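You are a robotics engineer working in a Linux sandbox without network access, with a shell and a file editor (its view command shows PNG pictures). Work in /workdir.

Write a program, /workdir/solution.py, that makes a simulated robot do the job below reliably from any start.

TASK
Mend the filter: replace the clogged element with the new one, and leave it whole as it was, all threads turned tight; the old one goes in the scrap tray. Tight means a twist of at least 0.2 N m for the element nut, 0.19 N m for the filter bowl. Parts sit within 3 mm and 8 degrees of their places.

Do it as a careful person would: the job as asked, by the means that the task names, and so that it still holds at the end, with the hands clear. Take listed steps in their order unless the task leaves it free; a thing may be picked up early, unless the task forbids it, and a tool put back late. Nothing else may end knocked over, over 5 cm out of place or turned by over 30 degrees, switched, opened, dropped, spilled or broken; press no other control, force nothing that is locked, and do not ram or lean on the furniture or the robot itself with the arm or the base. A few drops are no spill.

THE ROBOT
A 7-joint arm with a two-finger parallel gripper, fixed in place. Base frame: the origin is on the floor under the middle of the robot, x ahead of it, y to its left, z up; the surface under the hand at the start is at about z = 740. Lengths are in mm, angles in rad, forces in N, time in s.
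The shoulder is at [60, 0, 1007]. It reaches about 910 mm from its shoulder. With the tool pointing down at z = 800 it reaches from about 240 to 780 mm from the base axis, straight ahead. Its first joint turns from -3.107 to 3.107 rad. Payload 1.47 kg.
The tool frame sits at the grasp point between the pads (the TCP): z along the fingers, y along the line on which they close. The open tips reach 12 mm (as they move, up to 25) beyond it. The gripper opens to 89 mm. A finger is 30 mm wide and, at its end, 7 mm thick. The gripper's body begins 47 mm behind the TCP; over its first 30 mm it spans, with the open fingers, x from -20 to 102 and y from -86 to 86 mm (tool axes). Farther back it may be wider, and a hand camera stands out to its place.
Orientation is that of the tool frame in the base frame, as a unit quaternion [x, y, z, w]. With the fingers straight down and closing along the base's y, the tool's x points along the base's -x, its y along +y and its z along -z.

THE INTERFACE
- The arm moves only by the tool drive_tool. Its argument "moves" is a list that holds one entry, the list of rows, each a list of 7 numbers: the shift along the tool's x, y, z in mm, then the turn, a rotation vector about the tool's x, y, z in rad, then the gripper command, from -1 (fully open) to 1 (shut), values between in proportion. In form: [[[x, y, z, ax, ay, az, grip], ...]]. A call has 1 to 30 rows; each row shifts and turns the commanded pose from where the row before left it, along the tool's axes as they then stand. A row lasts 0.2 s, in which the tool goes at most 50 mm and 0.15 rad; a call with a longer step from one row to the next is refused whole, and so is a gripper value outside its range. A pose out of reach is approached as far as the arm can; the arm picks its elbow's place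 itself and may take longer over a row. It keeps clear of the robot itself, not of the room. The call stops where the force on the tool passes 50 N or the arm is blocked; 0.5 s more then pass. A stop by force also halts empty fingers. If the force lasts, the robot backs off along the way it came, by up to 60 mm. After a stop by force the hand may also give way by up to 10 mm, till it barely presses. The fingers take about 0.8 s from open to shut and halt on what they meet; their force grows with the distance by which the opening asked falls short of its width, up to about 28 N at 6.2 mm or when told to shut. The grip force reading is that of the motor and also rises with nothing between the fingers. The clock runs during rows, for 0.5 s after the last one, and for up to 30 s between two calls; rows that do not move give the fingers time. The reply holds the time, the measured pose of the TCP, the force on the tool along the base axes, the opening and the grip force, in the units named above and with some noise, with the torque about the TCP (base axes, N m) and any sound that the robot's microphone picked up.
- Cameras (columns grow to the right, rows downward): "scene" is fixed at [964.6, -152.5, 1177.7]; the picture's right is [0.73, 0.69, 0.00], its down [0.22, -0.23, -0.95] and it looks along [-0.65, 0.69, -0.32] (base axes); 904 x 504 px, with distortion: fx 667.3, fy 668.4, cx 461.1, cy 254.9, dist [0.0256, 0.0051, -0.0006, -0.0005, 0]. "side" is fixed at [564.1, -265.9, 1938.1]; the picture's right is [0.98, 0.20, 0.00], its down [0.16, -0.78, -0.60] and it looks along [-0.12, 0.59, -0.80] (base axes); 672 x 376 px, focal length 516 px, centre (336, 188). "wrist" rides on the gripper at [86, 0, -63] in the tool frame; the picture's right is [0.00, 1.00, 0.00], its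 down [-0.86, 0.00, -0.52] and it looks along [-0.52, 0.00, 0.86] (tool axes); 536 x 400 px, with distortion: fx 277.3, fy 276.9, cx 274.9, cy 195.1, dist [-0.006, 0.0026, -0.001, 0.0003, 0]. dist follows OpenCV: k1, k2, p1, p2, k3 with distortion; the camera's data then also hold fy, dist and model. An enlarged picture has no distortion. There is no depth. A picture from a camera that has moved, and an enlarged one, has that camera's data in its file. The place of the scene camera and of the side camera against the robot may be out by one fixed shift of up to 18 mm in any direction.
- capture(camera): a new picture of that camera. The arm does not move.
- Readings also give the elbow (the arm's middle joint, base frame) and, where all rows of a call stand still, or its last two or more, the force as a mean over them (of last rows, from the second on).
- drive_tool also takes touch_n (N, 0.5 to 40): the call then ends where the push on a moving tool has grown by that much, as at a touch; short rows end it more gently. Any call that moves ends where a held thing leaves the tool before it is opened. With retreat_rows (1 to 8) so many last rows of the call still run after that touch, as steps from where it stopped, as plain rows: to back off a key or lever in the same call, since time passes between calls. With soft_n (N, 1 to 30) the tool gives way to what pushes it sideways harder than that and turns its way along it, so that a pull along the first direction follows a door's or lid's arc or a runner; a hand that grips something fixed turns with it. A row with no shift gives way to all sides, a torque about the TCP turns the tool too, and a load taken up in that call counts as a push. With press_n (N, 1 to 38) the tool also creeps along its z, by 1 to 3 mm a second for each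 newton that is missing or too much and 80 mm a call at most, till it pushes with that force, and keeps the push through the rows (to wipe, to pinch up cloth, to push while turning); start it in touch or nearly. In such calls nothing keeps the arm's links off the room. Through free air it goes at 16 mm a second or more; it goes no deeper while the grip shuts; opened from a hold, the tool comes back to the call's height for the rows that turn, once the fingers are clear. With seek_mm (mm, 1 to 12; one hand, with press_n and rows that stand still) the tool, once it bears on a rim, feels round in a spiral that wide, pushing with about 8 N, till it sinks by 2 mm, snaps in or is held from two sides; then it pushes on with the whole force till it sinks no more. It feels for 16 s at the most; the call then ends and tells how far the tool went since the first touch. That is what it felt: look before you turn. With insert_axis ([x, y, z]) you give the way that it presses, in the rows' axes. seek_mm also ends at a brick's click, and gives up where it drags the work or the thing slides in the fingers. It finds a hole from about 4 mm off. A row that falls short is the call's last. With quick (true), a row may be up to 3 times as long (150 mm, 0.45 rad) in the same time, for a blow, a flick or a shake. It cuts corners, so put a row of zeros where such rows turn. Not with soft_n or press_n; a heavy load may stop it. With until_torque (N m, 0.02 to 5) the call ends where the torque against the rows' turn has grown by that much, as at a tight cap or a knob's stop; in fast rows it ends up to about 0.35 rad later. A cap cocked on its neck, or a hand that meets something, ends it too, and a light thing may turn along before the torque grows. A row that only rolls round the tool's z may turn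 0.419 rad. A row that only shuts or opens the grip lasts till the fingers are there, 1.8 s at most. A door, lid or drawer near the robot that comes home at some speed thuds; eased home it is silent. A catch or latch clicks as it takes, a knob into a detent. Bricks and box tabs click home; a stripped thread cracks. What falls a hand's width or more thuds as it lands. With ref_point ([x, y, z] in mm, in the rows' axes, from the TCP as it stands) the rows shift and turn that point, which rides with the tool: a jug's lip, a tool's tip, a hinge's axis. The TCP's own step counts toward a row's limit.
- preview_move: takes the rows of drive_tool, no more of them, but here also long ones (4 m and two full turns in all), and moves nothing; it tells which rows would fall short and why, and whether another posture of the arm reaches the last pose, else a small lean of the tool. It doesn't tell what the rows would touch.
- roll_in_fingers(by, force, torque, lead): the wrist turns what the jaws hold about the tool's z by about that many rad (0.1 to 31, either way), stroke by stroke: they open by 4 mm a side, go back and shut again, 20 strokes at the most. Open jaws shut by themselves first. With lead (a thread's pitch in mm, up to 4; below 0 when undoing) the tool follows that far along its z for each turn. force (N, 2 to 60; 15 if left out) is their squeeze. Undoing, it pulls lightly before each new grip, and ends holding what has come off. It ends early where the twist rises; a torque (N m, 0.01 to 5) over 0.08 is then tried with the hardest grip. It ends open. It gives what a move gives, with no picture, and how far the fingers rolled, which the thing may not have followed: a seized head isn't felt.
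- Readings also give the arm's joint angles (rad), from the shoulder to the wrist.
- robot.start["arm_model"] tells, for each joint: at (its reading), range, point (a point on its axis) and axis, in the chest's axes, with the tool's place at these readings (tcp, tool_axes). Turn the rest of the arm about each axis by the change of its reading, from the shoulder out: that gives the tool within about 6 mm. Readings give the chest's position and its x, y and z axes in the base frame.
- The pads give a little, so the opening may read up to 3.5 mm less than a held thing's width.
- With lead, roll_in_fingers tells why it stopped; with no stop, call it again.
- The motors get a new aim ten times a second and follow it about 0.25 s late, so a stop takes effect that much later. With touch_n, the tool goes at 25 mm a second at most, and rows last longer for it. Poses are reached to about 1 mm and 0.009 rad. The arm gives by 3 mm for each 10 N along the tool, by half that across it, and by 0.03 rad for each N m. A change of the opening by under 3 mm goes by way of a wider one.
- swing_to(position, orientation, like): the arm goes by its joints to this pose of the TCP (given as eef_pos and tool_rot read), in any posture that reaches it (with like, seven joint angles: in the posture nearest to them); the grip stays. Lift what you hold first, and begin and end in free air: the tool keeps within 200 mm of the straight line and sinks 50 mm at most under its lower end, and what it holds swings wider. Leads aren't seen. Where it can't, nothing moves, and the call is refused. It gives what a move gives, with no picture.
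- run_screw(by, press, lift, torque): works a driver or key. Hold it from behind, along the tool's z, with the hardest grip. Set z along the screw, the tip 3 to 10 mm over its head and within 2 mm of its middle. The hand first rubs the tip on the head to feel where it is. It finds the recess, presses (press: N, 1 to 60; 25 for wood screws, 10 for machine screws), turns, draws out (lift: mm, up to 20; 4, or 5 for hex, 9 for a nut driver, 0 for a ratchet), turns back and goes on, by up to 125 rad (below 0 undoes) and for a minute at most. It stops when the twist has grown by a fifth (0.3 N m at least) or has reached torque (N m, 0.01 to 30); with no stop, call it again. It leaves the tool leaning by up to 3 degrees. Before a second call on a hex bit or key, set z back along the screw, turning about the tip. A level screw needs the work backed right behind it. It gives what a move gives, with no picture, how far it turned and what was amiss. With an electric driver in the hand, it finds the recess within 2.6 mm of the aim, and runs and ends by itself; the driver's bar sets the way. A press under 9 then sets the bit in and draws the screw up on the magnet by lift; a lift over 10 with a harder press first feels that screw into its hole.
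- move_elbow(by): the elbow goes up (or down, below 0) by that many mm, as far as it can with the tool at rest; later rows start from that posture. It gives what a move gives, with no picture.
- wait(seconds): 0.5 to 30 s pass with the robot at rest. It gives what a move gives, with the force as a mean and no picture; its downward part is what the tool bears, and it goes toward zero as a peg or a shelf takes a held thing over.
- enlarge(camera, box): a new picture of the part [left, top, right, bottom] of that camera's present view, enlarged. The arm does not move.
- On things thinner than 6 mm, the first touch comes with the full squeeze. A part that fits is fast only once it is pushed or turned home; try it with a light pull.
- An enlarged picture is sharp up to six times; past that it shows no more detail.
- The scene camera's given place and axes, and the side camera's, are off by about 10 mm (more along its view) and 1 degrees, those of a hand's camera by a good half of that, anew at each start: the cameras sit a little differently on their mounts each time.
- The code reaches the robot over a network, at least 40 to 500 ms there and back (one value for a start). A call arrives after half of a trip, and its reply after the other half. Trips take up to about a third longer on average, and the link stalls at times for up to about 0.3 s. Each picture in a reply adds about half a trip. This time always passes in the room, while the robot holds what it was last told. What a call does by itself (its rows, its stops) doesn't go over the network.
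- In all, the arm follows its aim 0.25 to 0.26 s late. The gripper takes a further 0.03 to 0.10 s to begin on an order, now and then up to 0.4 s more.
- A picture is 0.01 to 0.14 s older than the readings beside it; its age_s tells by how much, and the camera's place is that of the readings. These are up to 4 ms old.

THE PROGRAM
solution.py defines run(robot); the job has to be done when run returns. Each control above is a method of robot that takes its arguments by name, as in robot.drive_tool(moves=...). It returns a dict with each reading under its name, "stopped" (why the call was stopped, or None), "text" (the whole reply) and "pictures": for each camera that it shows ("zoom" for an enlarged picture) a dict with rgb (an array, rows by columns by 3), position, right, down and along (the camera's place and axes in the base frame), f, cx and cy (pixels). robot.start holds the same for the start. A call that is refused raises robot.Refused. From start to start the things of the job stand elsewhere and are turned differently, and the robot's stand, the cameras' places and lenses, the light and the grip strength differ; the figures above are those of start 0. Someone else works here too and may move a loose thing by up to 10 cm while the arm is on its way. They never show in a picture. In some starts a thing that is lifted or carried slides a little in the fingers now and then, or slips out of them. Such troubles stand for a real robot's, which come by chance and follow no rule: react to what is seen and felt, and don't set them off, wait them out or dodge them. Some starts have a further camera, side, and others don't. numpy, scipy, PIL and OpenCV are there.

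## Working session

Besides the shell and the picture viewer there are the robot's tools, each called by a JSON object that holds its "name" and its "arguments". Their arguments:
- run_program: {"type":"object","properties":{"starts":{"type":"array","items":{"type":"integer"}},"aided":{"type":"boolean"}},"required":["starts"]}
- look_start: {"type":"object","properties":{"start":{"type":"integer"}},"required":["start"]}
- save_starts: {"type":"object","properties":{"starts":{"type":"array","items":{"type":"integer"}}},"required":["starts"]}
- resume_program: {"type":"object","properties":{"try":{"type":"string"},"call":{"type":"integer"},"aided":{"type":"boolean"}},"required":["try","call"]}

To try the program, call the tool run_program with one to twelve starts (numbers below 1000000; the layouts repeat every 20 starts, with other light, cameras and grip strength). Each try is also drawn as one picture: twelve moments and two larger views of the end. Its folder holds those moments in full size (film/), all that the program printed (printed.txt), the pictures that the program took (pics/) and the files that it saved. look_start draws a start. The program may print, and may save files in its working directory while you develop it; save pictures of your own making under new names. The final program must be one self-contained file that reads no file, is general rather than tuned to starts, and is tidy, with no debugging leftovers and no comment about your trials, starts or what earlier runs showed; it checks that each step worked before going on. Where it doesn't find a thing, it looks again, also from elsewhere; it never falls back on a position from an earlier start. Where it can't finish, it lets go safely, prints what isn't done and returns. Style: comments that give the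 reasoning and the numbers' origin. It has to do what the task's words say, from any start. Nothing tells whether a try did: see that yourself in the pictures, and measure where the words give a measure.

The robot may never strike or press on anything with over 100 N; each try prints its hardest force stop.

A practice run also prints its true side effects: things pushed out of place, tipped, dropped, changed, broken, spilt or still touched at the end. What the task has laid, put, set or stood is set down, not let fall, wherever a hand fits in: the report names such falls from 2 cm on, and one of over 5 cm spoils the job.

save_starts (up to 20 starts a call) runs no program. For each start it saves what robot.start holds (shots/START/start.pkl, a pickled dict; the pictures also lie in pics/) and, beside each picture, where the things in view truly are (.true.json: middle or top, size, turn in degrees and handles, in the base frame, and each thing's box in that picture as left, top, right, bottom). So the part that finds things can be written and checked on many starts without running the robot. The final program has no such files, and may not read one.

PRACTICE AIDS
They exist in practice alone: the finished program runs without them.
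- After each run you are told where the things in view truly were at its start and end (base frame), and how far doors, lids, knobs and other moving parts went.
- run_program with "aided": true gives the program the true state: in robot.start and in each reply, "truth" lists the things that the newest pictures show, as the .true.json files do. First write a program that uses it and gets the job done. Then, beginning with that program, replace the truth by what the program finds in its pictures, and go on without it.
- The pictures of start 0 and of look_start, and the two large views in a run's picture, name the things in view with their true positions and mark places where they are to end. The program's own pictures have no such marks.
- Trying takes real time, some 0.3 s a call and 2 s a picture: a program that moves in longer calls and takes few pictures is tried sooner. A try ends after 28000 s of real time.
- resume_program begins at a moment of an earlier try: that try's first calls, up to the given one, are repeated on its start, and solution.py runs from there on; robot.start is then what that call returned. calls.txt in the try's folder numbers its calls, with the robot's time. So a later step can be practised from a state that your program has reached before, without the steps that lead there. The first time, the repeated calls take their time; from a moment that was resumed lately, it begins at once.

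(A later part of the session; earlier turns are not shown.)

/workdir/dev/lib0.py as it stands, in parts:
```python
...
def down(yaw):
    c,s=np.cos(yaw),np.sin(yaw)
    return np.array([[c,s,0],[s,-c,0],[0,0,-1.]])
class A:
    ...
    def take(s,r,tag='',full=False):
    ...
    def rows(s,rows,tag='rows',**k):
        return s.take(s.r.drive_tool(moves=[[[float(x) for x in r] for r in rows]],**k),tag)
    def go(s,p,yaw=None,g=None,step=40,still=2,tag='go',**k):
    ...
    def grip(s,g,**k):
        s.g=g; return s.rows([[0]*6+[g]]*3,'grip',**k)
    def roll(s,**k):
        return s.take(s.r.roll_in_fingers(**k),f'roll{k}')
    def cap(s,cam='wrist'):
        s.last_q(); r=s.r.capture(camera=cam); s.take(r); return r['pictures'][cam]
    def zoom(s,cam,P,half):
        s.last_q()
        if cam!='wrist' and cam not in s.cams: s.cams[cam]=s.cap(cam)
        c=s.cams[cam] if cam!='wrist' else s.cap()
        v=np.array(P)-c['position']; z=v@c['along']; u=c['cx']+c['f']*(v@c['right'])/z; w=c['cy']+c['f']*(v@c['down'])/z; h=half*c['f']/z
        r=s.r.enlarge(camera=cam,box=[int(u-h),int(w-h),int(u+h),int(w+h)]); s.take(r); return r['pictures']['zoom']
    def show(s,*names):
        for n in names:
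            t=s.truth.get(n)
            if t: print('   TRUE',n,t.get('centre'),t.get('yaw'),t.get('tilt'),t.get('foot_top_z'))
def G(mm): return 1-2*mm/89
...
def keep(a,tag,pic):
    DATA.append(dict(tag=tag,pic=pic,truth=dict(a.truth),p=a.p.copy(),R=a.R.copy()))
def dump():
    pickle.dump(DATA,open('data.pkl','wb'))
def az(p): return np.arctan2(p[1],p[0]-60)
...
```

```bash
cd /workdir; ls runs/008_start0; cat runs/008_start0/log.txt | tr -s ' '; head -20 runs/008_start2/log.txt | tr -s ' '
```

```text
calls.txt
film
film.png
log.txt
pics
printed.txt
solution.py
start err [0. 0. 0.] rot [0. 0. 0.] t 0.0
 to [578. 382. 950.] step 40 err [-0.9 -2.5 4.1] rot [ 4. 0.19 -3.8 ] t 2.8
wait err [-1.1 -2.6 4. ] rot [ 4. 0.19 -3.8 ] t 5.7
 to [578. 382. 850.] step 40 err [-1.5 -1.5 0.3] rot [ 4. 0.19 -3.8 ] t 7.6
wait err [-1.4 -1.6 0.5] rot [ 4. 0.19 -3.8 ] t 10.5
 to [578. 382. 840.] step 5 err [-0.5 -0.8 0. ] rot [ 4. 0.19 -3.8 ] t 12.2
 to [578. 382. 830.] step 2 err [-1.1 0.4 -0.7] rot [ 4. 0.19 -3.8 ] t 14.5
 to [578. 382. 820.] step 2 err [ 0.1 -0.7 -0.1] rot [ 4. 0.19 -3.8 ] t 16.8
 to [578. 382. 900.] step 40 err [-0.6 -3.8 -1.2] rot [ 4. 0.19 -3.8 ] t 18.5
 to [478. 382. 900.] step 40 err [ 0.5 -2.2 1.3] rot [ 4. 0.19 -3.8 ] t 20.4
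 to [578. 382. 900.] step 40 err [-2.1 -0.4 0.2] rot [ 3.9 2.19 -3.8 ] t 22.3
 to [578. 382. 850.] step 40 err [-2.4 1.8 -0.4] rot [ 4. 0.19 -3.8 ] t 24.0
 to [578. 382. 840.] step 5 err [-1.6 1. -1.7] rot [ 4. 0.19 -3.8 ] t 25.7
 to [578. 382. 900.] step 40 err [0. 2.2 0.7] rot [ 4. 0.19 -3.8 ] t 27.4
 to [578. 282. 900.] step 40 err [ 2.1 -2.1 0. ] rot [ 4. 0.19 -3.8 ] t 29.3
 to [578. 382. 900.] step 40 err [ 2.5 -0.8 -1.1] rot [ 4. 0.19 -3.8 ] t 31.2
 to [578. 382. 850.] step 40 err [0.6 0.1 0.7] rot [ 4. 0.19 -3.8 ] t 32.9
 to [578. 382. 840.] step 5 err [ 0.8 -1. 0.6] rot [ 4. 0.19 -3.8 ] t 34.6
 to [578.5 382. 840. ] step 40 err [ 0.3 -1. 0.7] rot [ 4. 0.19 -3.8 ] t 36.1
 to [579. 382. 840.] step 40 err [-0.2 -1. 0.7] rot [ 4. 0.19 -3.8 ] t 37.7
 to [579.5 382. 840. ] step 40 err [ 0.2 -0.3 0. ] rot [ 4. 0.19 -3.8 ] t 39.2
 to [580. 382. 840.] step 40 err [-0.4 -0.3 -0.1] rot [ 4. 0.19 -3.8 ] t 40.7
 to [580.5 382. 840. ] step 40 err [-0.2 0.3 -0.2] rot [ 4. 0.19 -3.8 ] t 42.2
 to [581. 382. 840.] step 40 err [-0.1 -0.1 0.9] rot [ 4. 0.19 -3.8 ] t 43.7
 to [580.5 382. 840. ] step 40 err [ 0.3 -0.2 0.8] rot [ 4. 0.19 -3.8 ] t 45.2
 to [580. 382. 840.] step 40 err [ 0.1 0.4 -0.4] rot [ 4. 0.19 -3.8 ] t 46.7
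 to [579.5 382. 840. ] step 40 err [ 0.7 0.4 -0.3] rot [ 4. 0.19 -3.8 ] t 48.2
 to [579. 382. 840.] step 40 err [ 0.5 -0.2 0.6] rot [ 4. 0.19 -3.8 ] t 49.7
 to [578.5 382. 840. ] step 40 err [ 1. -0.2 0.7] rot [ 4. 0.19 -3.8 ] t 51.2
 to [578. 382. 840.] step 40 err [ 0.7 0.5 -0.4] rot [ 4. 0.19 -3.8 ] t 52.7
 to [577.5 382. 840. ] step 40 err [ 0.4 -0.1 -0.2] rot [ 4. 0.19 -3.8 ] t 54.2
 to [577. 382. 840.] step 40 err [-0.4 -0.1 -0.5] rot [ 4. 0.19 -3.8 ] t 55.7
 to [576.5 382. 840. ] step 40 err [ 0.1 -0.1 -0.5] rot [ 4. 0.19 -3.8 ] t 57.2
 to [578. 382.5 840. ] step 40 err [-0.2 0.7 0.6] rot [ 4. 0.19 -3.8 ] t 58.7
 to [578. 383. 840.] step 40 err [-0.9 0.9 0.7] rot [ 4. 0.19 -3.8 ] t 60.2
 to [578. 383.5 840. ] step 40 err [-0.8 0.3 -0.4] rot [ 4. 0.19 -3.8 ] t 61.8
 to [578. 384. 840.] step 40 err [-0.8 -0.2 -0.3] rot [ 4. 0.19 -3.8 ] t 63.3
 to [578. 384.5 840. ] step 40 err [-0.8 -0.7 -0.3] rot [ 4. 0.19 -3.8 ] t 64.8
 to [578. 385. 840.] step 40 err [-0.7 0.3 -0.4] rot [ 4. 0.19 -3.8 ] t 66.3
 to [578. 384.5 840. ] step 40 err [-0.8 0.8 -0.4] rot [ 4. 0.19 -3.8 ] t 67.8
 to [578. 384. 840.] step 40 err [-0.8 1.3 -0.3] rot [ 4. 0.19 -3.8 ] t 69.3
 to [578. 383.5 840. ] step 40 err [-0.7 0.5 -0.4] rot [ 4. 0.19 -3.8 ] t 70.8
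 to [578. 383. 840.] step 40 err [-0.7 1. -0.5] rot [ 4. 0.19 -3.8 ] t 72.3
 to [578. 382.5 840. ] step 40 err [-1. -0.6 0.4] rot [ 4. 0.19 -3.8 ] t 73.8
 to [578. 382. 840.] step 40 err [-0.4 -0.8 0.4] rot [ 4. 0.19 -3.8 ] t 75.3
 to [578. 381.5 840. ] step 40 err [-0.4 -0.3 0.4] rot [ 4. 0.19 -3.8 ] t 76.8
 to [578. 381. 840.] step 40 err [-0.4 0.2 0.4] rot [ 4. 0.19 -3.8 ] t 78.3
 to [578. 380.5 840. ] step 40 err [-0.2 -0.7 -0.6] rot [ 4. 0.19 -3.8 ] t 79.8
 to [578. 382. 880.] step 40 err [1. 1.1 0.7] rot [ 4. 0.19 -3.8 ] t 81.5
swing err [0. 0.1 0.1] rot [ 4. 0.19 -3.8 ] t 82.7
swing err [0.2 0.4 0.3] rot [ 4. 0.19 -3.8 ] t 83.8
swing err [0. 0.4 0.3] rot [ 4. 0.19 -3.8 ] t 84.9
 to [578. 382. 850.] step 5 err [ 0.5 0.4 -0.1] rot [ 4. 0.19 -3.8 ] t 86.6
start err [0. 0. 0.] rot [0. 0. 0.] t 0.0
 to [480. 498. 950.] step 40 err [0.9 1. 0.2] rot [-2.3 1.65 1.07] t 4.0
wait err [ 0.8 0.8 -0.3] rot [-4.28 1.32 1.07] t 6.5
 to [480. 498. 850.] step 40 err [ 0.4 0. -0.2] rot [0. 0. 1.07] t 8.1
wait err [ 0.5 0. -0.1] rot [0. 0. 1.07] t 10.7
 to [480. 498. 840.] step 5 err [0.4 0.2 0.1] rot [0. 0. 1.07] t 12.0
 to [480. 498. 830.] step 2 err [-0.7 0.1 0.2] rot [0. 0. 1.07] t 14.0
 to [480. 498. 820.] step 2 err [-0.6 0. 0.4] rot [-1.97 -0.33 1.07] t 16.0
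 to [480. 498. 900.] step 40 err [-0.5 1. 1.6] rot [-1.97 -0.33 1.07] t 17.4
 to [380. 498. 900.] step 40 err [-1.2 0.9 0.9] rot [-1.97 -0.33 1.07] t 18.9
 to [480. 498. 900.] step 40 err [ 0.7 -0.3 0.7] rot [0. 0. 1.07] t 20.5
 to [480. 498. 850.] step 40 err [1.5 1.1 1.4] rot [-1.97 -0.33 1.07] t 21.9
 to [480. 498. 840.] step 5 err [0.4 0.5 1.8] rot [0. 0. 1.07] t 23.2
 to [480. 498. 900.] step 40 err [0.6 0.3 1.1] rot [0. 0. 1.07] t 24.6
 to [480. 398. 900.] step 40 err [0.2 1.8 0.7] rot [0. 0. 1.07] t 26.2
 to [480. 498. 900.] step 40 err [0.2 1.7 0.8] rot [0. 0. 1.07] t 27.8
 to [480. 498. 850.] step 40 err [1.3 0.1 0.9] rot [0. 0. 1.07] t 29.1
 to [480. 498. 840.] step 5 err [ 1. -0.2 1.1] rot [0. 0. 1.07] t 30.5
 to [480.5 498. 840. ] step 40 err [ 0.6 -0.2 1.2] rot [0. 0. 1.07] t 31.7
 to [481. 498. 840.] step 40 err [ 0.1 -0.2 1.2] rot [0. 0. 1.07] t 32.9
```

```bash
cd /workdir; cat > dev/showdata.py <<'E'
import pickle,sys,cv2,numpy as np
def mont(ims,cols,w,out='/workdir/dev/m.png'):
    ims=[cv2.resize(i,(w,int(i.shape[0]*w/i.shape[1])),interpolation=cv2.INTER_AREA) for i in ims]
    h=max(i.shape[0] for i in ims)
    ims=[cv2.copyMakeBorder(i,0,h-i.shape[0],0,0,0) for i in ims]
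    while len(ims)%cols: ims.append(ims[0]*0)
    cv2.imwrite(out,np.vstack([np.hstack(ims[i:i+cols]) for i in range(0,len(ims),cols)])[...,::-1])
E
python3 - <<'E'
import sys; sys.path.insert(0,'dev')
from showdata import *
ims=[]
for s in (0,1,3):
    D=pickle.load(open(f'runs/007_start{s}/data.pkl','rb'))
    g=lambda t,i=0:[d for d in D if d['tag']==t][i]['pic']
    ims+=[g('plate')['rgb'],g('elem')['rgb'],g('held',2)['rgb']]
    print([ (g(t)['f'],g(t)['rgb'].shape) for t in ('plate','elem','held')])
mont(ims,3,536)
E
```

```text
[(567.1, (396, 536, 3)), (847.9, (396, 536, 3)), (752.7, (396, 536, 3))]
[(567.1, (396, 536, 3)), (841.4, (396, 536, 3)), (757.9, (396, 536, 3))]
[(564.2, (396, 536, 3)), (841.4, (396, 536, 3)), (752.7, (396, 536, 3))]
```

View /workdir/dev/m.png

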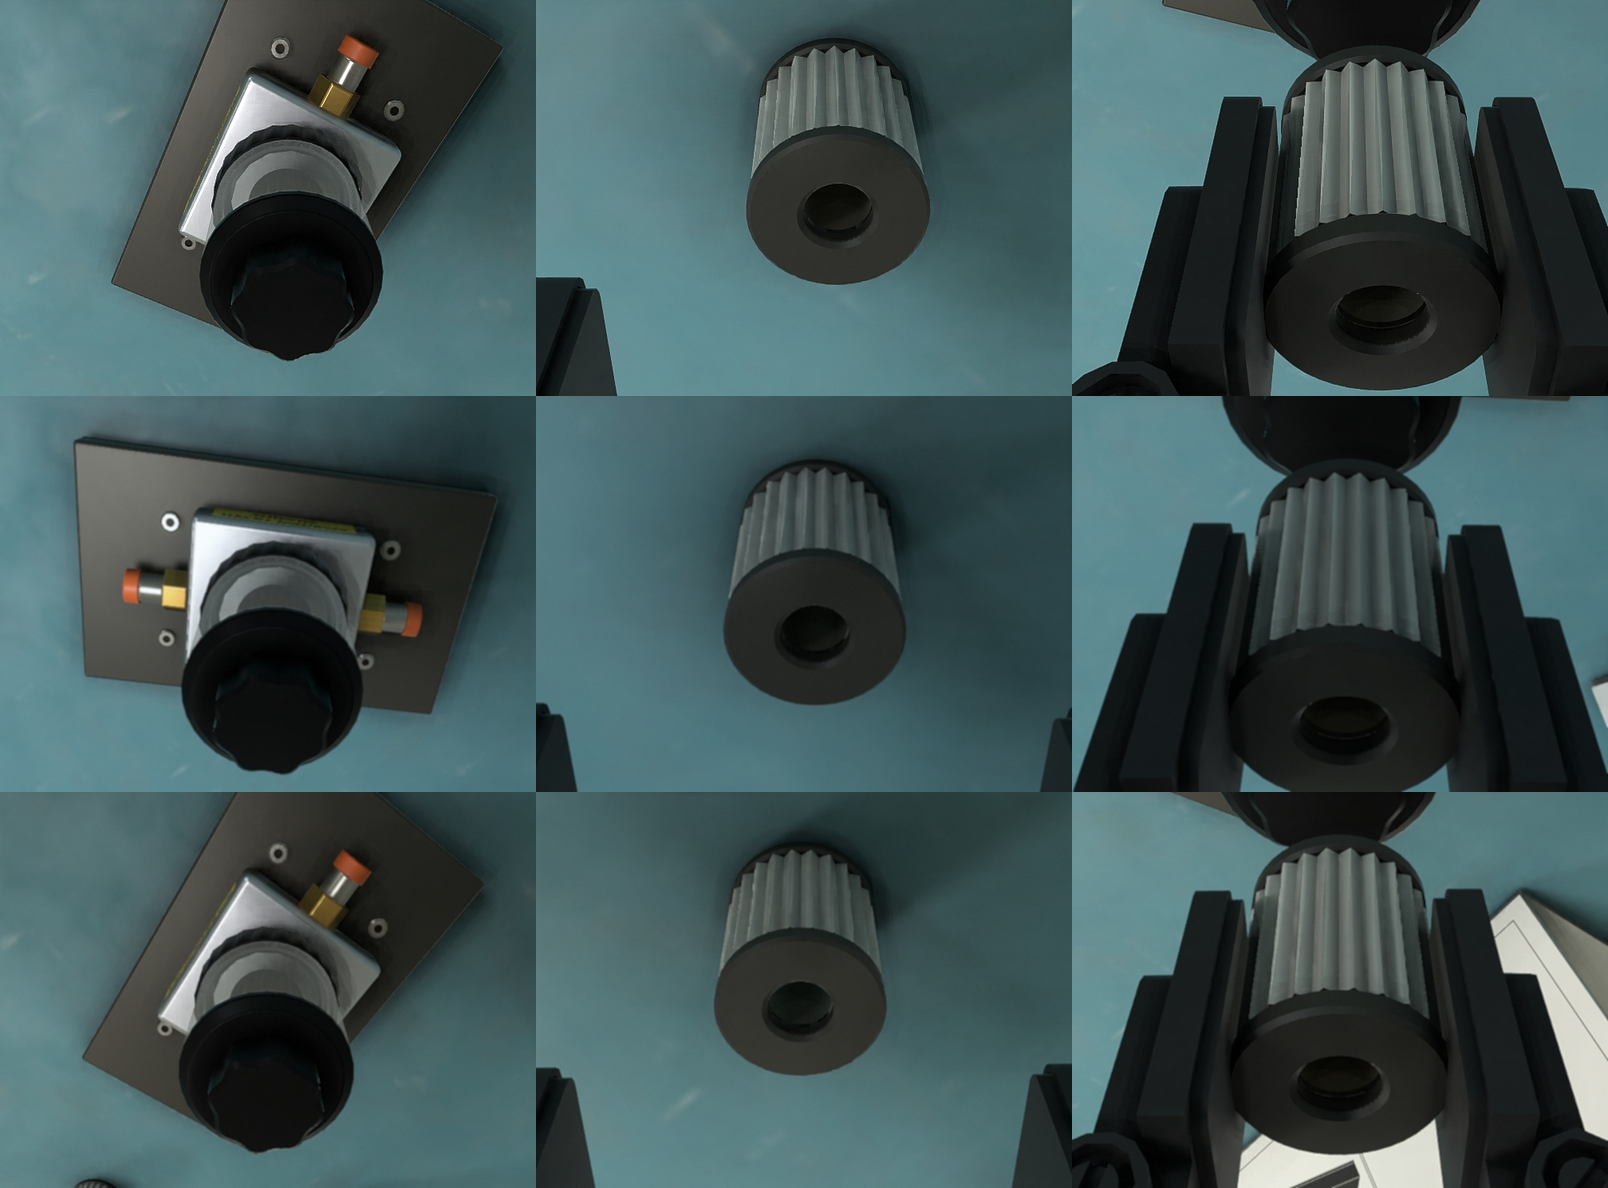

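```bash
cd /workdir; cat > dev/e6.py <<'E'
def curve(a,steps,log,name):
    y0=a.yaw
    for d in steps:
        r=a.rows([[0,0,0,0,0,d,1],[0]*6+[1],[0]*6+[1]])
        a.cap('wrist')
        print(f"{(y0-a.yaw+np.pi)%(2*np.pi)-np.pi:.3f} Mz={r['moment'][2]} op={r['opening']} part={a.truth[name]['yaw']} head={a.truth['filter head']['yaw']}",[l for l in r['text'].split('\n') if 'sound' in l or 'hear' in l],file=log)
def run(robot):
    a=A(robot); a.quiet=True; log=open('log.txt','w')
    c=np.array(a.truth['filter head']['centre'][:2]); yaw=az(c)+1.0
    a.go([*c,930],yaw,g=G(55)); 
    a.take(robot.swing_to(position=[*map(float,c),900],orientation=Rot.from_matrix(down(yaw)).as_quat().tolist(),like=a.last['joint angles']))
    a.rows([[0,0,5,0,0,0,a.g]]*5); a.grip(1)
    print('bowl undo',file=log); curve(a,[-.02]*6+[-.05]*4+[-.1]*3,log,'filter bowl')
    print('bowl tighten',file=log); curve(a,[.1]*3+[.05]*16,log,'filter bowl')
    a.grip(G(55)); a.grip(1)
    for i in range(4):
        r=a.roll(by=-31,force=30,lead=-2)
        if r['stopped']: break
    a.go([*a.p[:2],960],step=8)
    u=(c-[60,0])/np.linalg.norm(c-[60,0]); P=c-40*u+170*np.array([u[1],-u[0]])
    e=np.array(a.truth['new element']['centre'][:2]); P=c+[0,-170]
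    a.go([*P,960],yaw); a.go([*P,855]); a.go([*P,830],step=1.5,touch_n=3,still=0); a.grip(G(55)); a.go([*P,930]); a.go([*c,930],yaw)
    a.take(robot.swing_to(position=[*map(float,c),874],orientation=Rot.from_matrix(down(yaw)).as_quat().tolist(),like=a.last['joint angles']))
    a.rows([[0,0,5,0,0,0,a.g]]*5); a.grip(1)
    print('nut undo',file=log); curve(a,[-.02]*6+[-.05]*4+[-.1]*3,log,'element nut')
    print('nut tighten',file=log); curve(a,[.1]*3+[.05]*16,log,'element nut')
    log.close()
E
cat dev/lib0.py dev/e6.py > solution.py
```

```text
(no output)
```

{"name": "run_program", "arguments": {"starts": [6], "aided": true}}

```text
start 6: the program ran to its end; ended at 292 s after 146 calls; force stops 0; side effects: gf nut is still touched; picture: runs/009_start6/film.png
truly, at the start (base frame, mm): filter head middle [567.0, -2.0, 787.0], turned -90.0 degrees; new element middle [375.0, 191.0, 759.0], turned 46.0 degrees; element nut middle [567.0, -2.0, 829.0], turned -90.0 degrees; filter bowl middle [567.0, -2.0, 819.0], turned -90.0 degrees; clogged element middle [567.0, -2.0, 803.0], turned -90.0 degrees; scrap tray top [528.0, 339.0, 744.0], turned -90.0 degrees
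truly, at the end (base frame, mm): filter head middle [567.0, -2.0, 787.0], turned -90.0 degrees; new element middle [375.0, 191.0, 759.0], turned 46.0 degrees; element nut middle [567.0, -2.0, 829.0], turned -112.0 degrees; filter bowl middle [568.0, -171.0, 785.0], turned -86.0 degrees; clogged element middle [567.0, -2.0, 803.0], turned -90.0 degrees; scrap tray top [528.0, 339.0, 744.0], turned -90.0 degrees; filter leaflet middle [769.0, -17.0, 873.0], turned -96.0 degrees; scrap tray middle [528.0, 339.0, 755.0], turned -90.0 degrees
start t=0.0 p=[ 321.   246.1 1146.1] yaw=3.142 tilt=[ 0. -2.] F=[0.4, -0.5, 0.6] M=[-0.04, -0.02, 0.01] op=88.7 gf=0.2 q7=-2.368 st= 
roll{'by': -31, 'force': 30, 'lead': -2} t=142.6 p=[566.7  -1.5 880.9] yaw=2.636 tilt=[ 3.81 -9.25] F=[0.0, -0.07, -0.15] M=[-0.01, -0.01, -0.05] op=50.5 gf=0.1 q7=-2.597 st= ['fingers rolled: -14.678', 'strokes: 7']
roll{'by': -31, 'force': 30, 'lead': -2} t=212.8 p=[565.5  -1.4 887.6] yaw=2.935 tilt=[11.31 -7.2 ] F=[0.3, 0.2, -0.7] M=[-0.01, 0.0, -0.02] op=33.7 gf=27.9 q7=-2.882 st=it has come off its thread and is still held ['fingers rolled: -12.758', 'strokes: 7']
```

```bash
cd /workdir; cat runs/009_start6/log.txt | sed 's/ \[\]//; s/part=//; s/head=//; s/Mz=//; s/op=//' | paste -sd'|' | sed 's/bowl/\nbowl/g; s/nut/\nnut/g'
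```

```text
bowl undo|-0.009 -0.35 33.2 -89.0 -90.0|-0.023 -0.34 33.2 -88.0 -90.0|-0.044 -0.37 33.2 -87.0 -90.0|-0.066 -0.36 33.2 -86.0 -90.0|-0.088 -0.38 33.2 -85.0 -90.0|-0.107 -0.37 33.2 -83.0 -90.0|-0.156 -0.31 33.2 -81.0 -90.0|-0.209 -0.27 33.2 -78.0 -89.0|-0.261 -0.22 33.2 -75.0 -89.0|-0.308 -0.16 33.2 -72.0 -89.0|-0.415 -0.14 33.2 -66.0 -89.0|-0.517 -0.02 33.2 -60.0 -89.0|-0.612 -0.03 33.2 -55.0 -89.0|
bowl tighten|0.093 0.04 33.2 -60.0 -89.0|0.190 0.13 33.2 -65.0 -89.0|0.293 0.19 33.2 -71.0 -89.0|0.341 0.22 33.2 -74.0 -89.0|0.388 0.25 33.2 -77.0 -89.0|0.434 0.26 33.2 -79.0 -89.0|0.484 0.33 33.2 -82.0 -90.0|0.533 0.31 33.2 -85.0 -90.0|0.588 0.32 33.2 -88.0 -90.0|0.625 0.52 33.2 -90.0 -90.0|0.675 0.61 33.8 -90.0 -90.0|0.728 0.6 33.8 -90.0 -90.0|0.779 0.57 34.1 -90.0 -90.0|0.829 0.5 34.1 -90.0 -90.0|0.878 0.47 34.1 -90.0 -90.0|0.933 0.3 33.8 -90.0 -90.0|0.982 0.36 33.8 -90.0 -90.0|1.028 0.51 33.4 -90.0 -90.0|1.074 0.62 33.5 -90.0 -90.0|
nut undo|-0.020 -0.08 26.0 -88.0 -90.0|-0.041 -0.06 26.0 -87.0 -90.0|-0.064 -0.06 26.0 -86.0 -90.0|-0.080 -0.03 26.0 -85.0 -90.0|-0.101 0.0 26.0 -83.0 -90.0|-0.122 -0.07 26.0 -82.0 -90.0|-0.170 -0.06 26.0 -79.0 -90.0|-0.220 -0.01 26.0 -76.0 -90.0|-0.274 -0.06 26.0 -73.0 -90.0|-0.317 -0.04 26.0 -71.0 -90.0|-0.425 0.01 26.0 -64.0 -90.0|-0.524 -0.02 26.0 -59.0 -90.0|-0.623 -0.01 26.0 -53.0 -90.0|
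nut tighten|0.102 0.04 26.0 -59.0 -90.0|0.198 0.06 26.0 -64.0 -90.0|0.299 0.0 25.5 -70.0 -90.0|0.352 0.03 25.5 -73.0 -90.0|0.401 0.0 25.5 -75.0 -90.0|0.451 0.05 25.5 -78.0 -90.0|0.499 0.06 25.5 -81.0 -90.0|0.545 0.03 25.5 -84.0 -90.0|0.597 0.01 25.5 -87.0 -90.0|0.647 0.13 25.5 -89.0 -90.0|0.694 0.14 25.5 -92.0 -90.0|0.747 0.07 25.5 -95.0 -90.0|0.793 0.15 25.5 -97.0 -90.0|0.845 0.14 25.5 -100.0 -90.0|0.890 0.18 25.5 -103.0 -90.0|0.942 0.16 25.5 -105.0 -90.0|0.994 0.17 25.5 -108.0 -90.0|1.042 0.21 25.5 -110.0 -90.0|1.090 0.24 26.1 -112.0 -90.0
```

```bash
cd /workdir; tail -2 runs/009_start6/calls.txt; python3 - <<'E'
s=open('/workdir/dev/e6.py').read().split('def run')[0]
s+='''def run(robot):
    a=A(robot); a.quiet=True; log=open('log.txt','w'); a.g=1
    a.cap(); a.show('element nut')
    print('nut tighten',file=log); curve(a,[.07]*20,log,'element nut')
    a.grip(G(45)); a.rows([[0,0,0,0,0,-.4,a.g]]*5); a.grip(1)
    print('nut undo',file=log); curve(a,[-.07]*8+[-.15]*8,log,'element nut')
    a.quiet=False
    a.roll(by=6,force=30,lead=1,torque=0.3); a.cap(); a.show('element nut')
    a.rows([[0,0,0,0,0,-.4,G(45)]]*2); a.grip(1)
    print('nut after roll',file=log); curve(a,[.03]*8,log,'element nut')
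    log.close()
'''
open('/workdir/dev/e7.py','w').write(s)
E
cat dev/lib0.py dev/e7.py > solution.py
```

```text
145 291.2 s drive_tool
146 291.5 s capture
```

{"name": "resume_program", "arguments": {"try": "runs/009_start6", "call": 145, "aided": true}}

```text
start 6: the program ran to its end; ended at 369 s after 96 calls; force stops 0; side effects: gf nut is still touched; picture: runs/010_start6/film.png
truly, at the start (base frame, mm): filter head middle [567.0, -2.0, 787.0], turned -90.0 degrees; new element middle [375.0, 191.0, 759.0], turned 46.0 degrees; element nut middle [567.0, -2.0, 829.0], turned -90.0 degrees; filter bowl middle [567.0, -2.0, 819.0], turned -90.0 degrees; clogged element middle [567.0, -2.0, 803.0], turned -90.0 degrees; scrap tray top [528.0, 339.0, 744.0], turned -90.0 degrees
truly, at the end (base frame, mm): filter head middle [567.0, -2.0, 787.0], turned -90.0 degrees; new element middle [375.0, 191.0, 759.0], turned 46.0 degrees; element nut middle [567.0, -2.0, 829.0], turned -107.0 degrees; filter bowl middle [542.0, -170.0, 785.0], turned 108.0 degrees; clogged element middle [567.0, -2.0, 803.0], turned -90.0 degrees; scrap tray top [528.0, 339.0, 744.0], turned -90.0 degrees; filter leaflet middle [769.0, -17.0, 873.0], turned -96.0 degrees; scrap tray middle [528.0, 339.0, 755.0], turned -90.0 degrees
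start t=263.4 p=[567.2  -1.5 848.8] yaw=0.528 tilt=[0.89 4.38] F=[0.03, -0.06, -0.13] M=[0.28, 0.09, 0.2] op=25.9 gf=28.0 q7=-0.51 st= 
   TRUE element nut [567.0, -2.0, 829.0] -112.0 0 [822.0, 837.0]
roll{'by': 6, 'force': 30, 'lead': 1, 'torque': 0.3} t=351.4 p=[566.6  -1.8 847.4] yaw=2.580 tilt=[ 1.37 -2.48] F=[0.14, 0.0, 0.21] M=[-0.02, -0.01, 0.0] op=39.6 gf=0.2 q7=-2.482 st=the twist at the wrist rose to the torque asked for ['fingers rolled: 0.716', 'strokes: 2']
   TRUE element nut [567.0, -2.0, 829.0] -104.0 0 [822.0, 837.0]
rows t=353.4 p=[566.5  -2.7 847.5] yaw=-2.903 tilt=[-1.51 -4.21] F=[0.2, -0.2, -0.6] M=[0.03, -0.03, -0.01] op=44.9 gf=0.0 q7=-3.054 st= 
grip t=355.1 p=[566.3  -1.8 847.5] yaw=-2.899 tilt=[ 0.73 -5.95] F=[0.1, -0.4, 0.02] M=[0.01, -0.07, -0.05] op=26.5 gf=27.7 q7=-3.056 st= 
rows t=356.5 p=[566.4  -1.8 847.4] yaw=-2.931 tilt=[ 0.42 -3.98] F=[0.38, -0.48, -0.16] M=[-0.03, -0.04, 0.06] op=26.5 gf=27.7 q7=-3.028 st= 
rows t=358.2 p=[566.4  -1.8 847.4] yaw=-2.959 tilt=[ 0.18 -1.99] F=[0.04, 0.06, -0.1] M=[0.07, 0.09, 0.03] op=26.5 gf=27.9 q7=-3.004 st= 
rows t=360.0 p=[566.3  -1.8 847.4] yaw=-2.987 tilt=[-1.99 -0.15] F=[-0.07, 0.23, 0.18] M=[0.01, -0.06, -0.05] op=25.8 gf=27.5 q7=-2.979 st= 
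rows t=361.8 p=[566.5  -1.8 847.4] yaw=-3.018 tilt=[-2.   -0.12] F=[0.14, 0.02, -0.16] M=[0.16, 0.09, 0.06] op=25.8 gf=28.5 q7=-2.953 st= 
rows t=363.5 p=[566.6  -1.8 847.4] yaw=-3.046 tilt=[-0.1  2. ] F=[0.45, -0.31, 0.04] M=[0.12, 0.07, 0.1] op=25.6 gf=27.5 q7=-2.929 st= 
rows t=365.3 p=[566.7  -1.8 847.4] yaw=-3.076 tilt=[-0.07  2.  ] F=[0.29, -0.36, -0.04] M=[0.1, -0.1, 0.1] op=25.6 gf=27.6 q7=-2.902 st= 
rows t=367.0 p=[566.6  -1.9 847.4] yaw=-3.110 tilt=[1.97 2.03] F=[2.14, 0.74, -0.14] M=[0.04, -0.04, 0.19] op=25.6 gf=27.6 q7=-2.875 st= 
rows t=368.8 p=[566.7  -1.8 847.4] yaw=-3.134 tilt=[-4.   -0.02] F=[0.38, 0.32, 0.8] M=[0.28, 0.01, 0.11] op=25.6 gf=28.2 q7=-2.85 st=
```

```bash
cd /workdir; cat runs/010_start6/log.txt | sed 's/ \[\]//; s/part=//; s/head=//; s/Mz=//; s/op=//' | paste -sd'|' | sed 's/bowl/\nbowl/g; s/nut/\nnut/g'
```

```text
nut tighten|0.068 0.26 25.9 -115.0 -90.0|0.140 0.4 25.9 -118.0 -90.0|0.211 0.24 26.4 -119.0 -90.0|0.280 0.27 26.9 -119.0 -90.0|0.354 0.16 26.9 -120.0 -90.0|0.424 0.05 26.9 -120.0 -90.0|0.492 0.2 26.9 -120.0 -90.0|0.570 0.04 26.6 -120.0 -90.0|0.640 0.02 26.6 -120.0 -90.0|0.701 0.0 26.3 -120.0 -90.0|0.771 0.25 25.4 -120.0 -90.0|0.834 0.45 26.0 -123.0 -90.0|0.903 0.48 26.0 -126.0 -90.0|0.984 0.31 26.2 -126.0 -90.0|1.054 0.26 27.0 -126.0 -90.0|1.121 0.15 27.0 -126.0 -90.0|1.196 0.17 27.0 -127.0 -90.0|1.265 0.14 27.0 -127.0 -90.0|1.338 0.05 26.5 -127.0 -90.0|1.406 0.0 26.1 -127.0 -90.0|
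nut undo|-0.067 -0.2 26.7 -126.0 -90.0|-0.140 -0.14 26.7 -126.0 -90.0|-0.214 -0.12 26.7 -126.0 -90.0|-0.281 -0.08 26.7 -126.0 -90.0|-0.351 -0.03 26.3 -126.0 -90.0|-0.424 0.03 26.2 -126.0 -90.0|-0.486 -0.35 25.6 -125.0 -90.0|-0.554 -0.36 25.8 -123.0 -90.0|-0.702 -0.17 25.8 -115.0 -90.0|-0.864 -0.04 25.8 -106.0 -90.0|-1.009 -0.07 25.8 -97.0 -90.0|-1.160 0.04 25.8 -89.0 -90.0|-1.311 -0.05 25.8 -80.0 -90.0|-1.463 0.05 25.8 -71.0 -90.0|-1.616 -0.04 25.8 -63.0 -90.0|-1.764 -0.05 25.8 -54.0 -90.0|
nut after roll|0.032 0.06 26.5 -104.0 -90.0|0.060 0.03 26.5 -104.0 -90.0|0.088 -0.05 25.8 -104.0 -90.0|0.118 0.06 25.8 -104.0 -90.0|0.146 0.1 25.6 -104.0 -90.0|0.176 0.1 25.6 -105.0 -90.0|0.211 0.19 25.6 -106.0 -90.0|0.235 0.11 25.6 -107.0 -90.0
```

```bash
cd /workdir; cat > dev/chroma.py <<'E'
import pickle,cv2,numpy as np,sys
sys.path.insert(0,'dev')
from showdata import mont
ims=[]
for s in range(20):
    P=pickle.load(open(f'shots/{s}/start.pkl','rb'))['pictures']
    out=[]
    for cam in ('scene','wrist','side'):
        im=cv2.GaussianBlur(P[cam]['rgb'].astype(np.float32),(0,0),0.8)+6
        u=np.log(im[...,1]/im[...,0]); v=np.log(im[...,2]/im[...,1])
        m=(u>0.22)&(np.abs(v)<0.35)&(im[...,1]>35)
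        out.append(f"{cam} u {np.percentile(u[m],[5,50,95]).round(2)} v {np.percentile(v[m],[5,50,95]).round(2)} G {np.percentile(im[...,1][m],[1,50]).round()}")
        if s in (1,8,15,16) and cam!='side':
            ims.append(cv2.applyColorMap(np.clip((u+0.2)/0.9*255,0,255).astype(np.uint8),cv2.COLORMAP_TURBO)[...,::-1])
    print(s,' | '.join(out[:2]))
mont(ims,4,420)
E
python3 dev/chroma.py
```

```text
0 scene u [0.28 0.33 0.36] v [0.   0.01 0.02] G [ 65. 105.] | wrist u [0.27 0.33 0.38] v [0.02 0.03 0.04] G [ 61. 118.]
1 scene u [0.32 0.37 0.4 ] v [0.06 0.07 0.08] G [60. 91.] | wrist u [0.32 0.37 0.41] v [0.04 0.05 0.06] G [ 82. 111.]
2 scene u [0.26 0.31 0.33] v [-0.07 -0.06 -0.05] G [ 77. 113.] | wrist u [0.26 0.31 0.35] v [-0.08 -0.07 -0.06] G [ 65. 116.]
3 scene u [0.33 0.38 0.42] v [0.01 0.02 0.03] G [ 70. 101.] | wrist u [0.28 0.34 0.39] v [0.01 0.02 0.04] G [ 72. 111.]
4 scene u [0.32 0.37 0.4 ] v [-0.01 -0.    0.01] G [ 68. 110.] | wrist u [0.3  0.36 0.41] v [0.01 0.03 0.04] G [ 65. 114.]
5 scene u [0.31 0.36 0.38] v [-0.04 -0.03 -0.02] G [ 76. 123.] | wrist u [0.28 0.34 0.39] v [-0.03 -0.02 -0.01] G [ 62. 109.]
6 scene u [0.33 0.38 0.41] v [0.02 0.03 0.04] G [ 80. 117.] | wrist u [0.25 0.31 0.36] v [-0.01  0.    0.01] G [ 77. 113.]
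7 scene u [0.25 0.4  0.43] v [-0.01  0.01  0.02] G [ 53. 105.] | wrist u [0.27 0.33 0.37] v [-0.06 -0.05 -0.04] G [ 77. 125.]
8 scene u [0.33 0.39 0.42] v [-0.01  0.    0.01] G [57. 93.] | wrist u [0.25 0.3  0.36] v [-0.03 -0.02 -0.01] G [56. 96.]
9 scene u [0.32 0.38 0.41] v [-0.01  0.01  0.02] G [59. 90.] | wrist u [0.24 0.28 0.32] v [-0.04 -0.03 -0.02] G [ 78. 115.]
10 scene u [0.3  0.34 0.37] v [-0.    0.01  0.02] G [ 78. 114.] | wrist u [0.3  0.35 0.38] v [-0.02 -0.01 -0.  ] G [ 71. 100.]
11 scene u [0.28 0.33 0.36] v [-0.05 -0.04 -0.03] G [ 70. 110.] | wrist u [0.24 0.3  0.36] v [-0.06 -0.05 -0.04] G [ 72. 113.]
12 scene u [0.28 0.33 0.36] v [0.02 0.03 0.04] G [ 70. 122.] | wrist u [0.25 0.3  0.34] v [0.   0.01 0.02] G [ 81. 134.]
13 scene u [0.27 0.31 0.34] v [-0.09 -0.08 -0.07] G [ 74. 119.] | wrist u [0.25 0.3  0.34] v [-0.03 -0.02 -0.01] G [ 85. 124.]
14 scene u [0.32 0.37 0.4 ] v [-0.02 -0.01  0.  ] G [ 75. 113.] | wrist u [0.29 0.35 0.39] v [0.01 0.02 0.03] G [ 64. 116.]
15 scene u [0.23 0.27 0.3 ] v [-0.09 -0.08 -0.07] G [53. 91.] | wrist u [0.25 0.32 0.37] v [-0.07 -0.06 -0.05] G [60. 97.]
16 scene u [0.29 0.33 0.36] v [-0.05 -0.04 -0.03] G [62. 95.] | wrist u [0.22 0.24 0.28] v [-0.06 -0.05 -0.04] G [ 69. 101.]
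17 scene u [0.3  0.35 0.38] v [-0.05 -0.04 -0.03] G [ 64. 104.] | wrist u [0.25 0.3  0.36] v [-0.06 -0.05 -0.04] G [ 64. 108.]
18 scene u [0.26 0.3  0.33] v [-0.03 -0.02 -0.01] G [ 70. 108.] | wrist u [0.23 0.26 0.31] v [-0.04 -0.03 -0.02] G [ 67. 101.]
19 scene u [0.29 0.34 0.37] v [-0.    0.01  0.02] G [ 70. 103.] | wrist u [0.29 0.35 0.4 ] v [0.04 0.05 0.06] G [ 69. 124.]
```

View /workdir/dev/m.png

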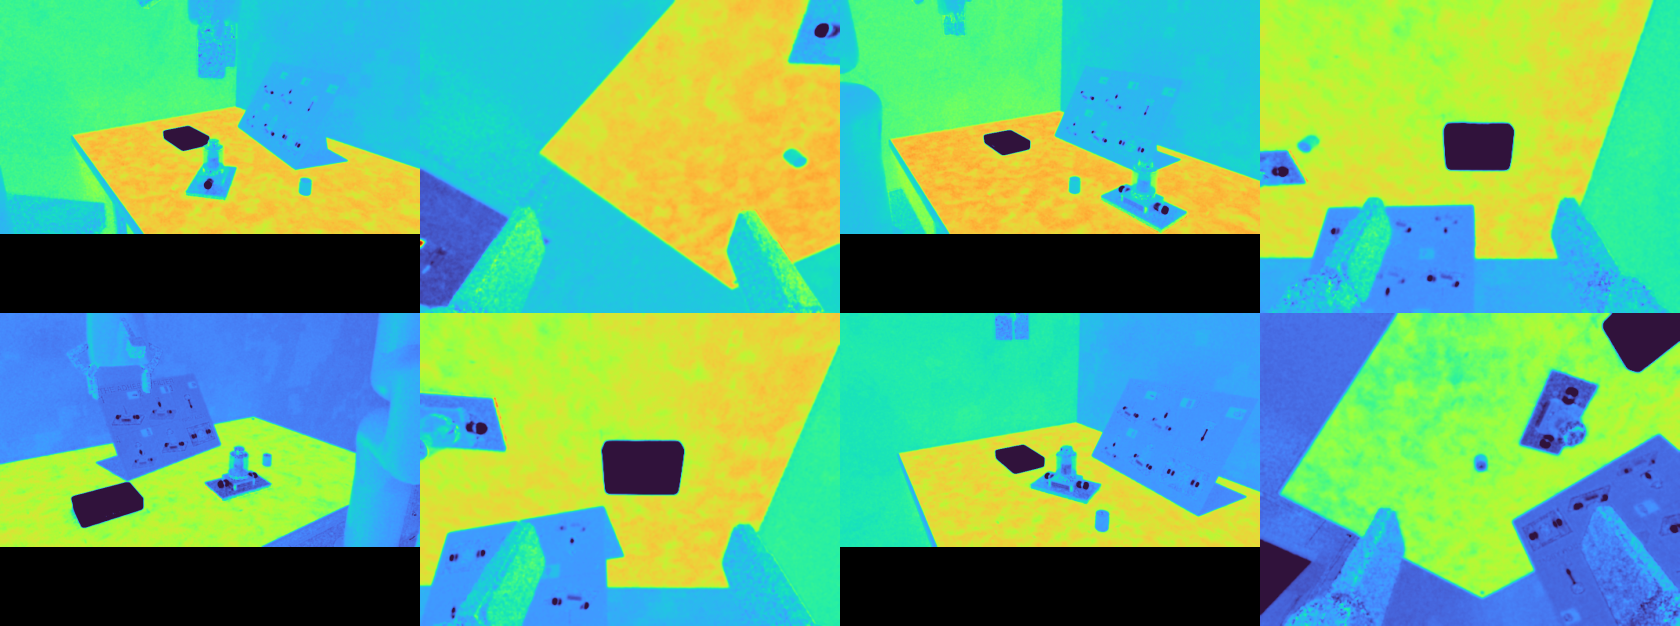

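```bash
mkdir -p /workdir/src; cd /workdir; cat > dev/geo1.py <<'E'
# measure plate geometry with a free bundle fit on the saved wrist views
import pickle,cv2,numpy as np,sys
from scipy.spatial.transform import Rotation as Rot
from scipy.optimize import least_squares
from scipy.ndimage import map_coordinates
np.set_printoptions(precision=2,suppress=True,linewidth=200)
class V:
    def __init__(s,pic):
        s.f,s.c=pic['f'],np.array([pic['cx'],pic['cy']])-.5
        s.p=np.array(pic['position']); s.A=np.column_stack([pic['right'],pic['down'],pic['along']])
        im=cv2.GaussianBlur(pic['rgb'].astype(np.float32),(0,0),0.8)
        s.s=2.5*im[...,1]-1.5*im[...,0]; s.rgb=pic['rgb']
    def proj(s,P,m):
        q=(P-s.p)@s.A; q=(q-m[:3])@Rot.from_rotvec(m[3:]/1000).as_matrix()
        return s.c+s.f*q[...,:2]/q[...,2:]
def plate(x,g,eye):
    c,sn=np.cos(x[2]),np.sin(x[2]); ex,ey=np.array([c,sn,0]),np.array([-sn,c,0]); o=np.array([x[0],x[1],x[3]])
    P=[];N=[]
    for n,t,d,h in ((ex,ey,g[0],g[1]),(-ex,ey,g[0],g[1]),(ey,ex,g[1],g[0]),(-ey,ex,g[1],g[0])):
        k=np.linspace(-.92,.92,24)[:,None]; near=(eye-o)@n>d
        P.append(o+n*d+k*t*h+[0,0,-g[2] if near else 0]); N.append(np.tile(n,(24,1)))
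    return np.vstack(P),np.vstack(N),
def edges(v,uv,n,w):
    t=np.arange(-w,w+.1,.5); S=0
    for k in (-1.5,0,1.5):
        q=uv[:,None]+t[None,:,None]*n[:,None]+k*np.stack([-n[:,1],n[:,0]],1)[:,None]
        S=S+map_coordinates(v.s,[q[...,1],q[...,0]],order=1,cval=np.nan)/3
    g=np.nan_to_num(S[:,2:]-S[:,:-2]); i=np.clip(g.argmax(1),1,g.shape[1]-2); r=np.arange(len(i))
    a,b,c=g[r,i-1],g[r,i],g[r,i+1]; d=t[i+1]+.25*np.clip((a-c)/np.minimum(a-2*b+c,-1e-6),-1,1)
    return uv+n*d[:,None],b>6
for s in (0,1,2,3,4,6):
    D=pickle.load(open(f'runs/007_start{s}/data.pkl','rb')); vs=[V(d['pic']) for d in D if d['tag']=='plate']
    t=D[0]['truth']['filter head']; X=np.array([*t['centre'][:2],np.radians(t['yaw']),752,0,0,0,0,0,0,85,52,12.])
    for w in (30,15,8,4,3):
        obs=[]
        for v in vs:
            P,N=plate(X[:4],X[10:],v.p); uv=v.proj(P,X[4:10]); P2=P+np.cross([0,0,1],N); tt=v.proj(P2,X[4:10])-uv; n=np.stack([tt[:,1],-tt[:,0]],1); n/=np.linalg.norm(n,axis=1)[:,None]
            n*=np.sign(((v.proj(P+N,X[4:10])-uv)*n).sum(1))[:,None]
            e,ok=edges(v,uv,n,w); obs.append((e,n,ok))
        def res(X):
            return np.concatenate([((v.proj(plate(X[:4],X[10:],v.p)[0],X[4:10])-e)*n).sum(1)[ok] for v,(e,n,ok) in zip(vs,obs)]+[[(X[3]-752)*10]])
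        r=least_squares(res,X,loss='cauchy',f_scale=max(.3,w/8),x_scale=[1,1,.01,1,1,1,1,5,5,5,1,1,1]); X=r.x
    print(s,X[:2]-t['centre'][:2],round(np.degrees(X[2])-t['yaw'],2),'mount',X[4:10],'geo',X[10:],'rms',np.median(np.abs(r.fun)).round(2),(np.abs(r.fun)<1).sum(),len(r.fun))
E
python3 dev/geo1.py
```

```text
0 [1.31 1.44] -3.32 mount [  0.38   2.23   9.94  -1.4  -36.74  45.37] geo [ 83.96  52.43 -24.  ] rms 0.09 236 252
1 [1.13 0.52] 4.07 mount [ -4.58  -0.    12.53  22.21  26.77 -71.96] geo [82.64 50.53 17.23] rms 0.15 250 268
2 [-0.05  1.29] -1.08 mount [  2.44   4.08  -5.81  -2.73 -22.11  17.22] geo [ 84.86  53.6  -26.54] rms 0.13 250 266
3 [ 1.33 -0.91] -1.7 mount [  3.54   1.22  -0.71  -1.98 -20.22  35.3 ] geo [ 84.72  52.95 -27.59] rms 0.11 229 252
4 [-0.36  0.01] -4.91 mount [  6.1   -4.43   2.89   3.84 -37.81  69.53] geo [84.66 51.77  0.76] rms 0.08 272 278
6 [ 0.27 -0.18] -6.79 mount [ 13.75   7.68   0.8   -2.53 -79.34 117.52] geo [84.09 51.35 14.09] rms 0.11 271 273
```

```bash
cd /workdir; cat > dev/e8.py <<'E'
def run(robot):
    a=A(robot); a.quiet=True; log=open('log.txt','w')
    def sw(p,yaw):
        a.go(p,yaw)
        a.take(robot.swing_to(position=[float(x) for x in p],orientation=Rot.from_matrix(down(yaw)).as_quat().tolist(),like=a.last['joint angles']))
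    def touch(name,p,yaw,g,n=25):
        a.g=g; sw(p,yaw); a.rows([[0,0,1,0,0,0,g]]*n,touch_n=2); r=a.rows([[0]*6+[g]]*3); print('touch',name,a.p,r['mean force'],r['opening'],file=log); a.go([*p[:2],p[2]+5])
    def views(name,e,z,zc,half,rels=(2.4,0.6,-1.2)):
        for rel in rels:
            a.go([*e,z],az(e)+rel,still=3); keep(a,name,a.zoom('wrist',[*e,zc],half))
    def held(name,dz,half):
        keep(a,'held '+name,a.zoom('wrist',a.p+a.R[:,2]*dz,half)); t=a.truth[name]; print('held',name,a.R.T@(np.array(t['centre'])-a.p),t['tilt'],file=log)
    T=lambda n:np.array(a.truth[n]['centre'][:2])
    c=T('filter head'); e=T('new element'); hy=np.radians(a.truth['filter head']['yaw']); ex=np.array([np.cos(hy),np.sin(hy)])
    a.go([*c,960],az(c)+2.4,g=G(89))
    for rel,z,dx,dy in ((2.4,950,-30,50),(2.4,950,-30,-50),(0.6,935,0,0),(-1.2,935,-50,0)):
        yaw=az(c)+rel; a.go(np.array([*c,z])+down(yaw)@[dx,dy,0],yaw,still=3); keep(a,'plate',a.zoom('wrist',[*c,755],105))
    yaw=az(c)+2.4
    a.go([*c,935],yaw)
    touch('knob',[*c,900],yaw,G(5)); touch('cap',[*c,885],yaw,G(45)); a.go([*c,935])
    y2=hy+np.pi/2
    if abs((y2-az(c)+np.pi)%(2*np.pi)-np.pi)>2.4: y2+=np.pi
    P=c+[0,-170]; N=c+[-120,-110]
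    a.go([*N,935],yaw); touch('table',[*N,775],yaw,G(5)); a.go([*N,935]); a.g=G(70)
    a.go([*e,935],az(e)+2.4); views('new element',e,835,762,32); a.go([*e,935])
    a.go([*c,935],yaw,g=G(50)); sw([*c,900],yaw); a.rows([[0,0,5,0,0,0,a.g]]*5); a.grip(1)
    for i in range(4):
        r=a.roll(by=-31,force=30,lead=-2)
        if r['stopped']: break
    a.go([*a.p[:2],960],step=8); a.go([*P,960],yaw); a.go([*P,855]); a.go([*P,830],step=1.5,touch_n=3,still=0); a.grip(G(70)); a.go([*P,900]); a.cap(); P=T('filter bowl')
    views('filter bowl',P,900,790,60); a.go([*P,935])
    a.go([*c,935],yaw); touch('nut',[*c,872],yaw,G(5)); a.g=G(42); sw([*c,874],yaw); a.rows([[0,0,5,0,0,0,a.g]]*5); a.grip(1)
    for i in range(6):
        r=a.roll(by=-31,force=30,lead=-1)
        if r['stopped']: break
    a.go([*a.p[:2],900],step=8); a.go([*N,900],yaw); a.go([*N,785]); a.go([*N,755],step=1.5,touch_n=3,still=0); a.grip(G(70)); a.go([*N,830]); a.cap(); N=T('element nut')
    views('element nut',N,820,748,25)
    a.g=G(45); sw([*N,790],yaw); a.rows([[0,0,4.6,0,0,0,a.g]]*5); a.grip(1); held('element nut',20,22)
    a.go([*N,900]); held('element nut',20,22); a.go([*c,885],y2); held('element nut',20,22); keep(a,'plate held',a.zoom('wrist',[*c,755],105)); a.go([*c,900]); a.go([*N,900],yaw); a.go([*N,785]); a.go([*N,755],step=1.5,touch_n=3,still=0); a.grip(G(50)); a.go([*N,935])
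    a.go([*c,935],yaw); touch('stud',[*c,870],yaw,G(0)); touch('element top',[*c,870],yaw,G(15),30); a.go([*c,935])
    y3=hy+np.pi/2
    if abs((y3-az(c)+np.pi)%(2*np.pi)-np.pi)>2.4: y3+=np.pi
    Q=c+78*ex; a.go([*Q,935],y3); touch('plate',[*Q,790],y3,G(0)); a.go([*Q,935])
    a.go([*P,935],yaw,g=G(50)); a.cap(); P=T('filter bowl'); sw([*P,866],yaw); a.rows([[0,0,5,0,0,0,a.g]]*5); a.grip(1); held('filter bowl',38,48)
    a.go([*P,965]); held('filter bowl',38,48); a.go([*c,960],y2); held('filter bowl',38,48); keep(a,'plate held',a.zoom('wrist',[*c,755],105))
    dump(); log.close()
E
cat dev/lib0.py dev/e8.py > solution.py
```

```text
(no output)
```

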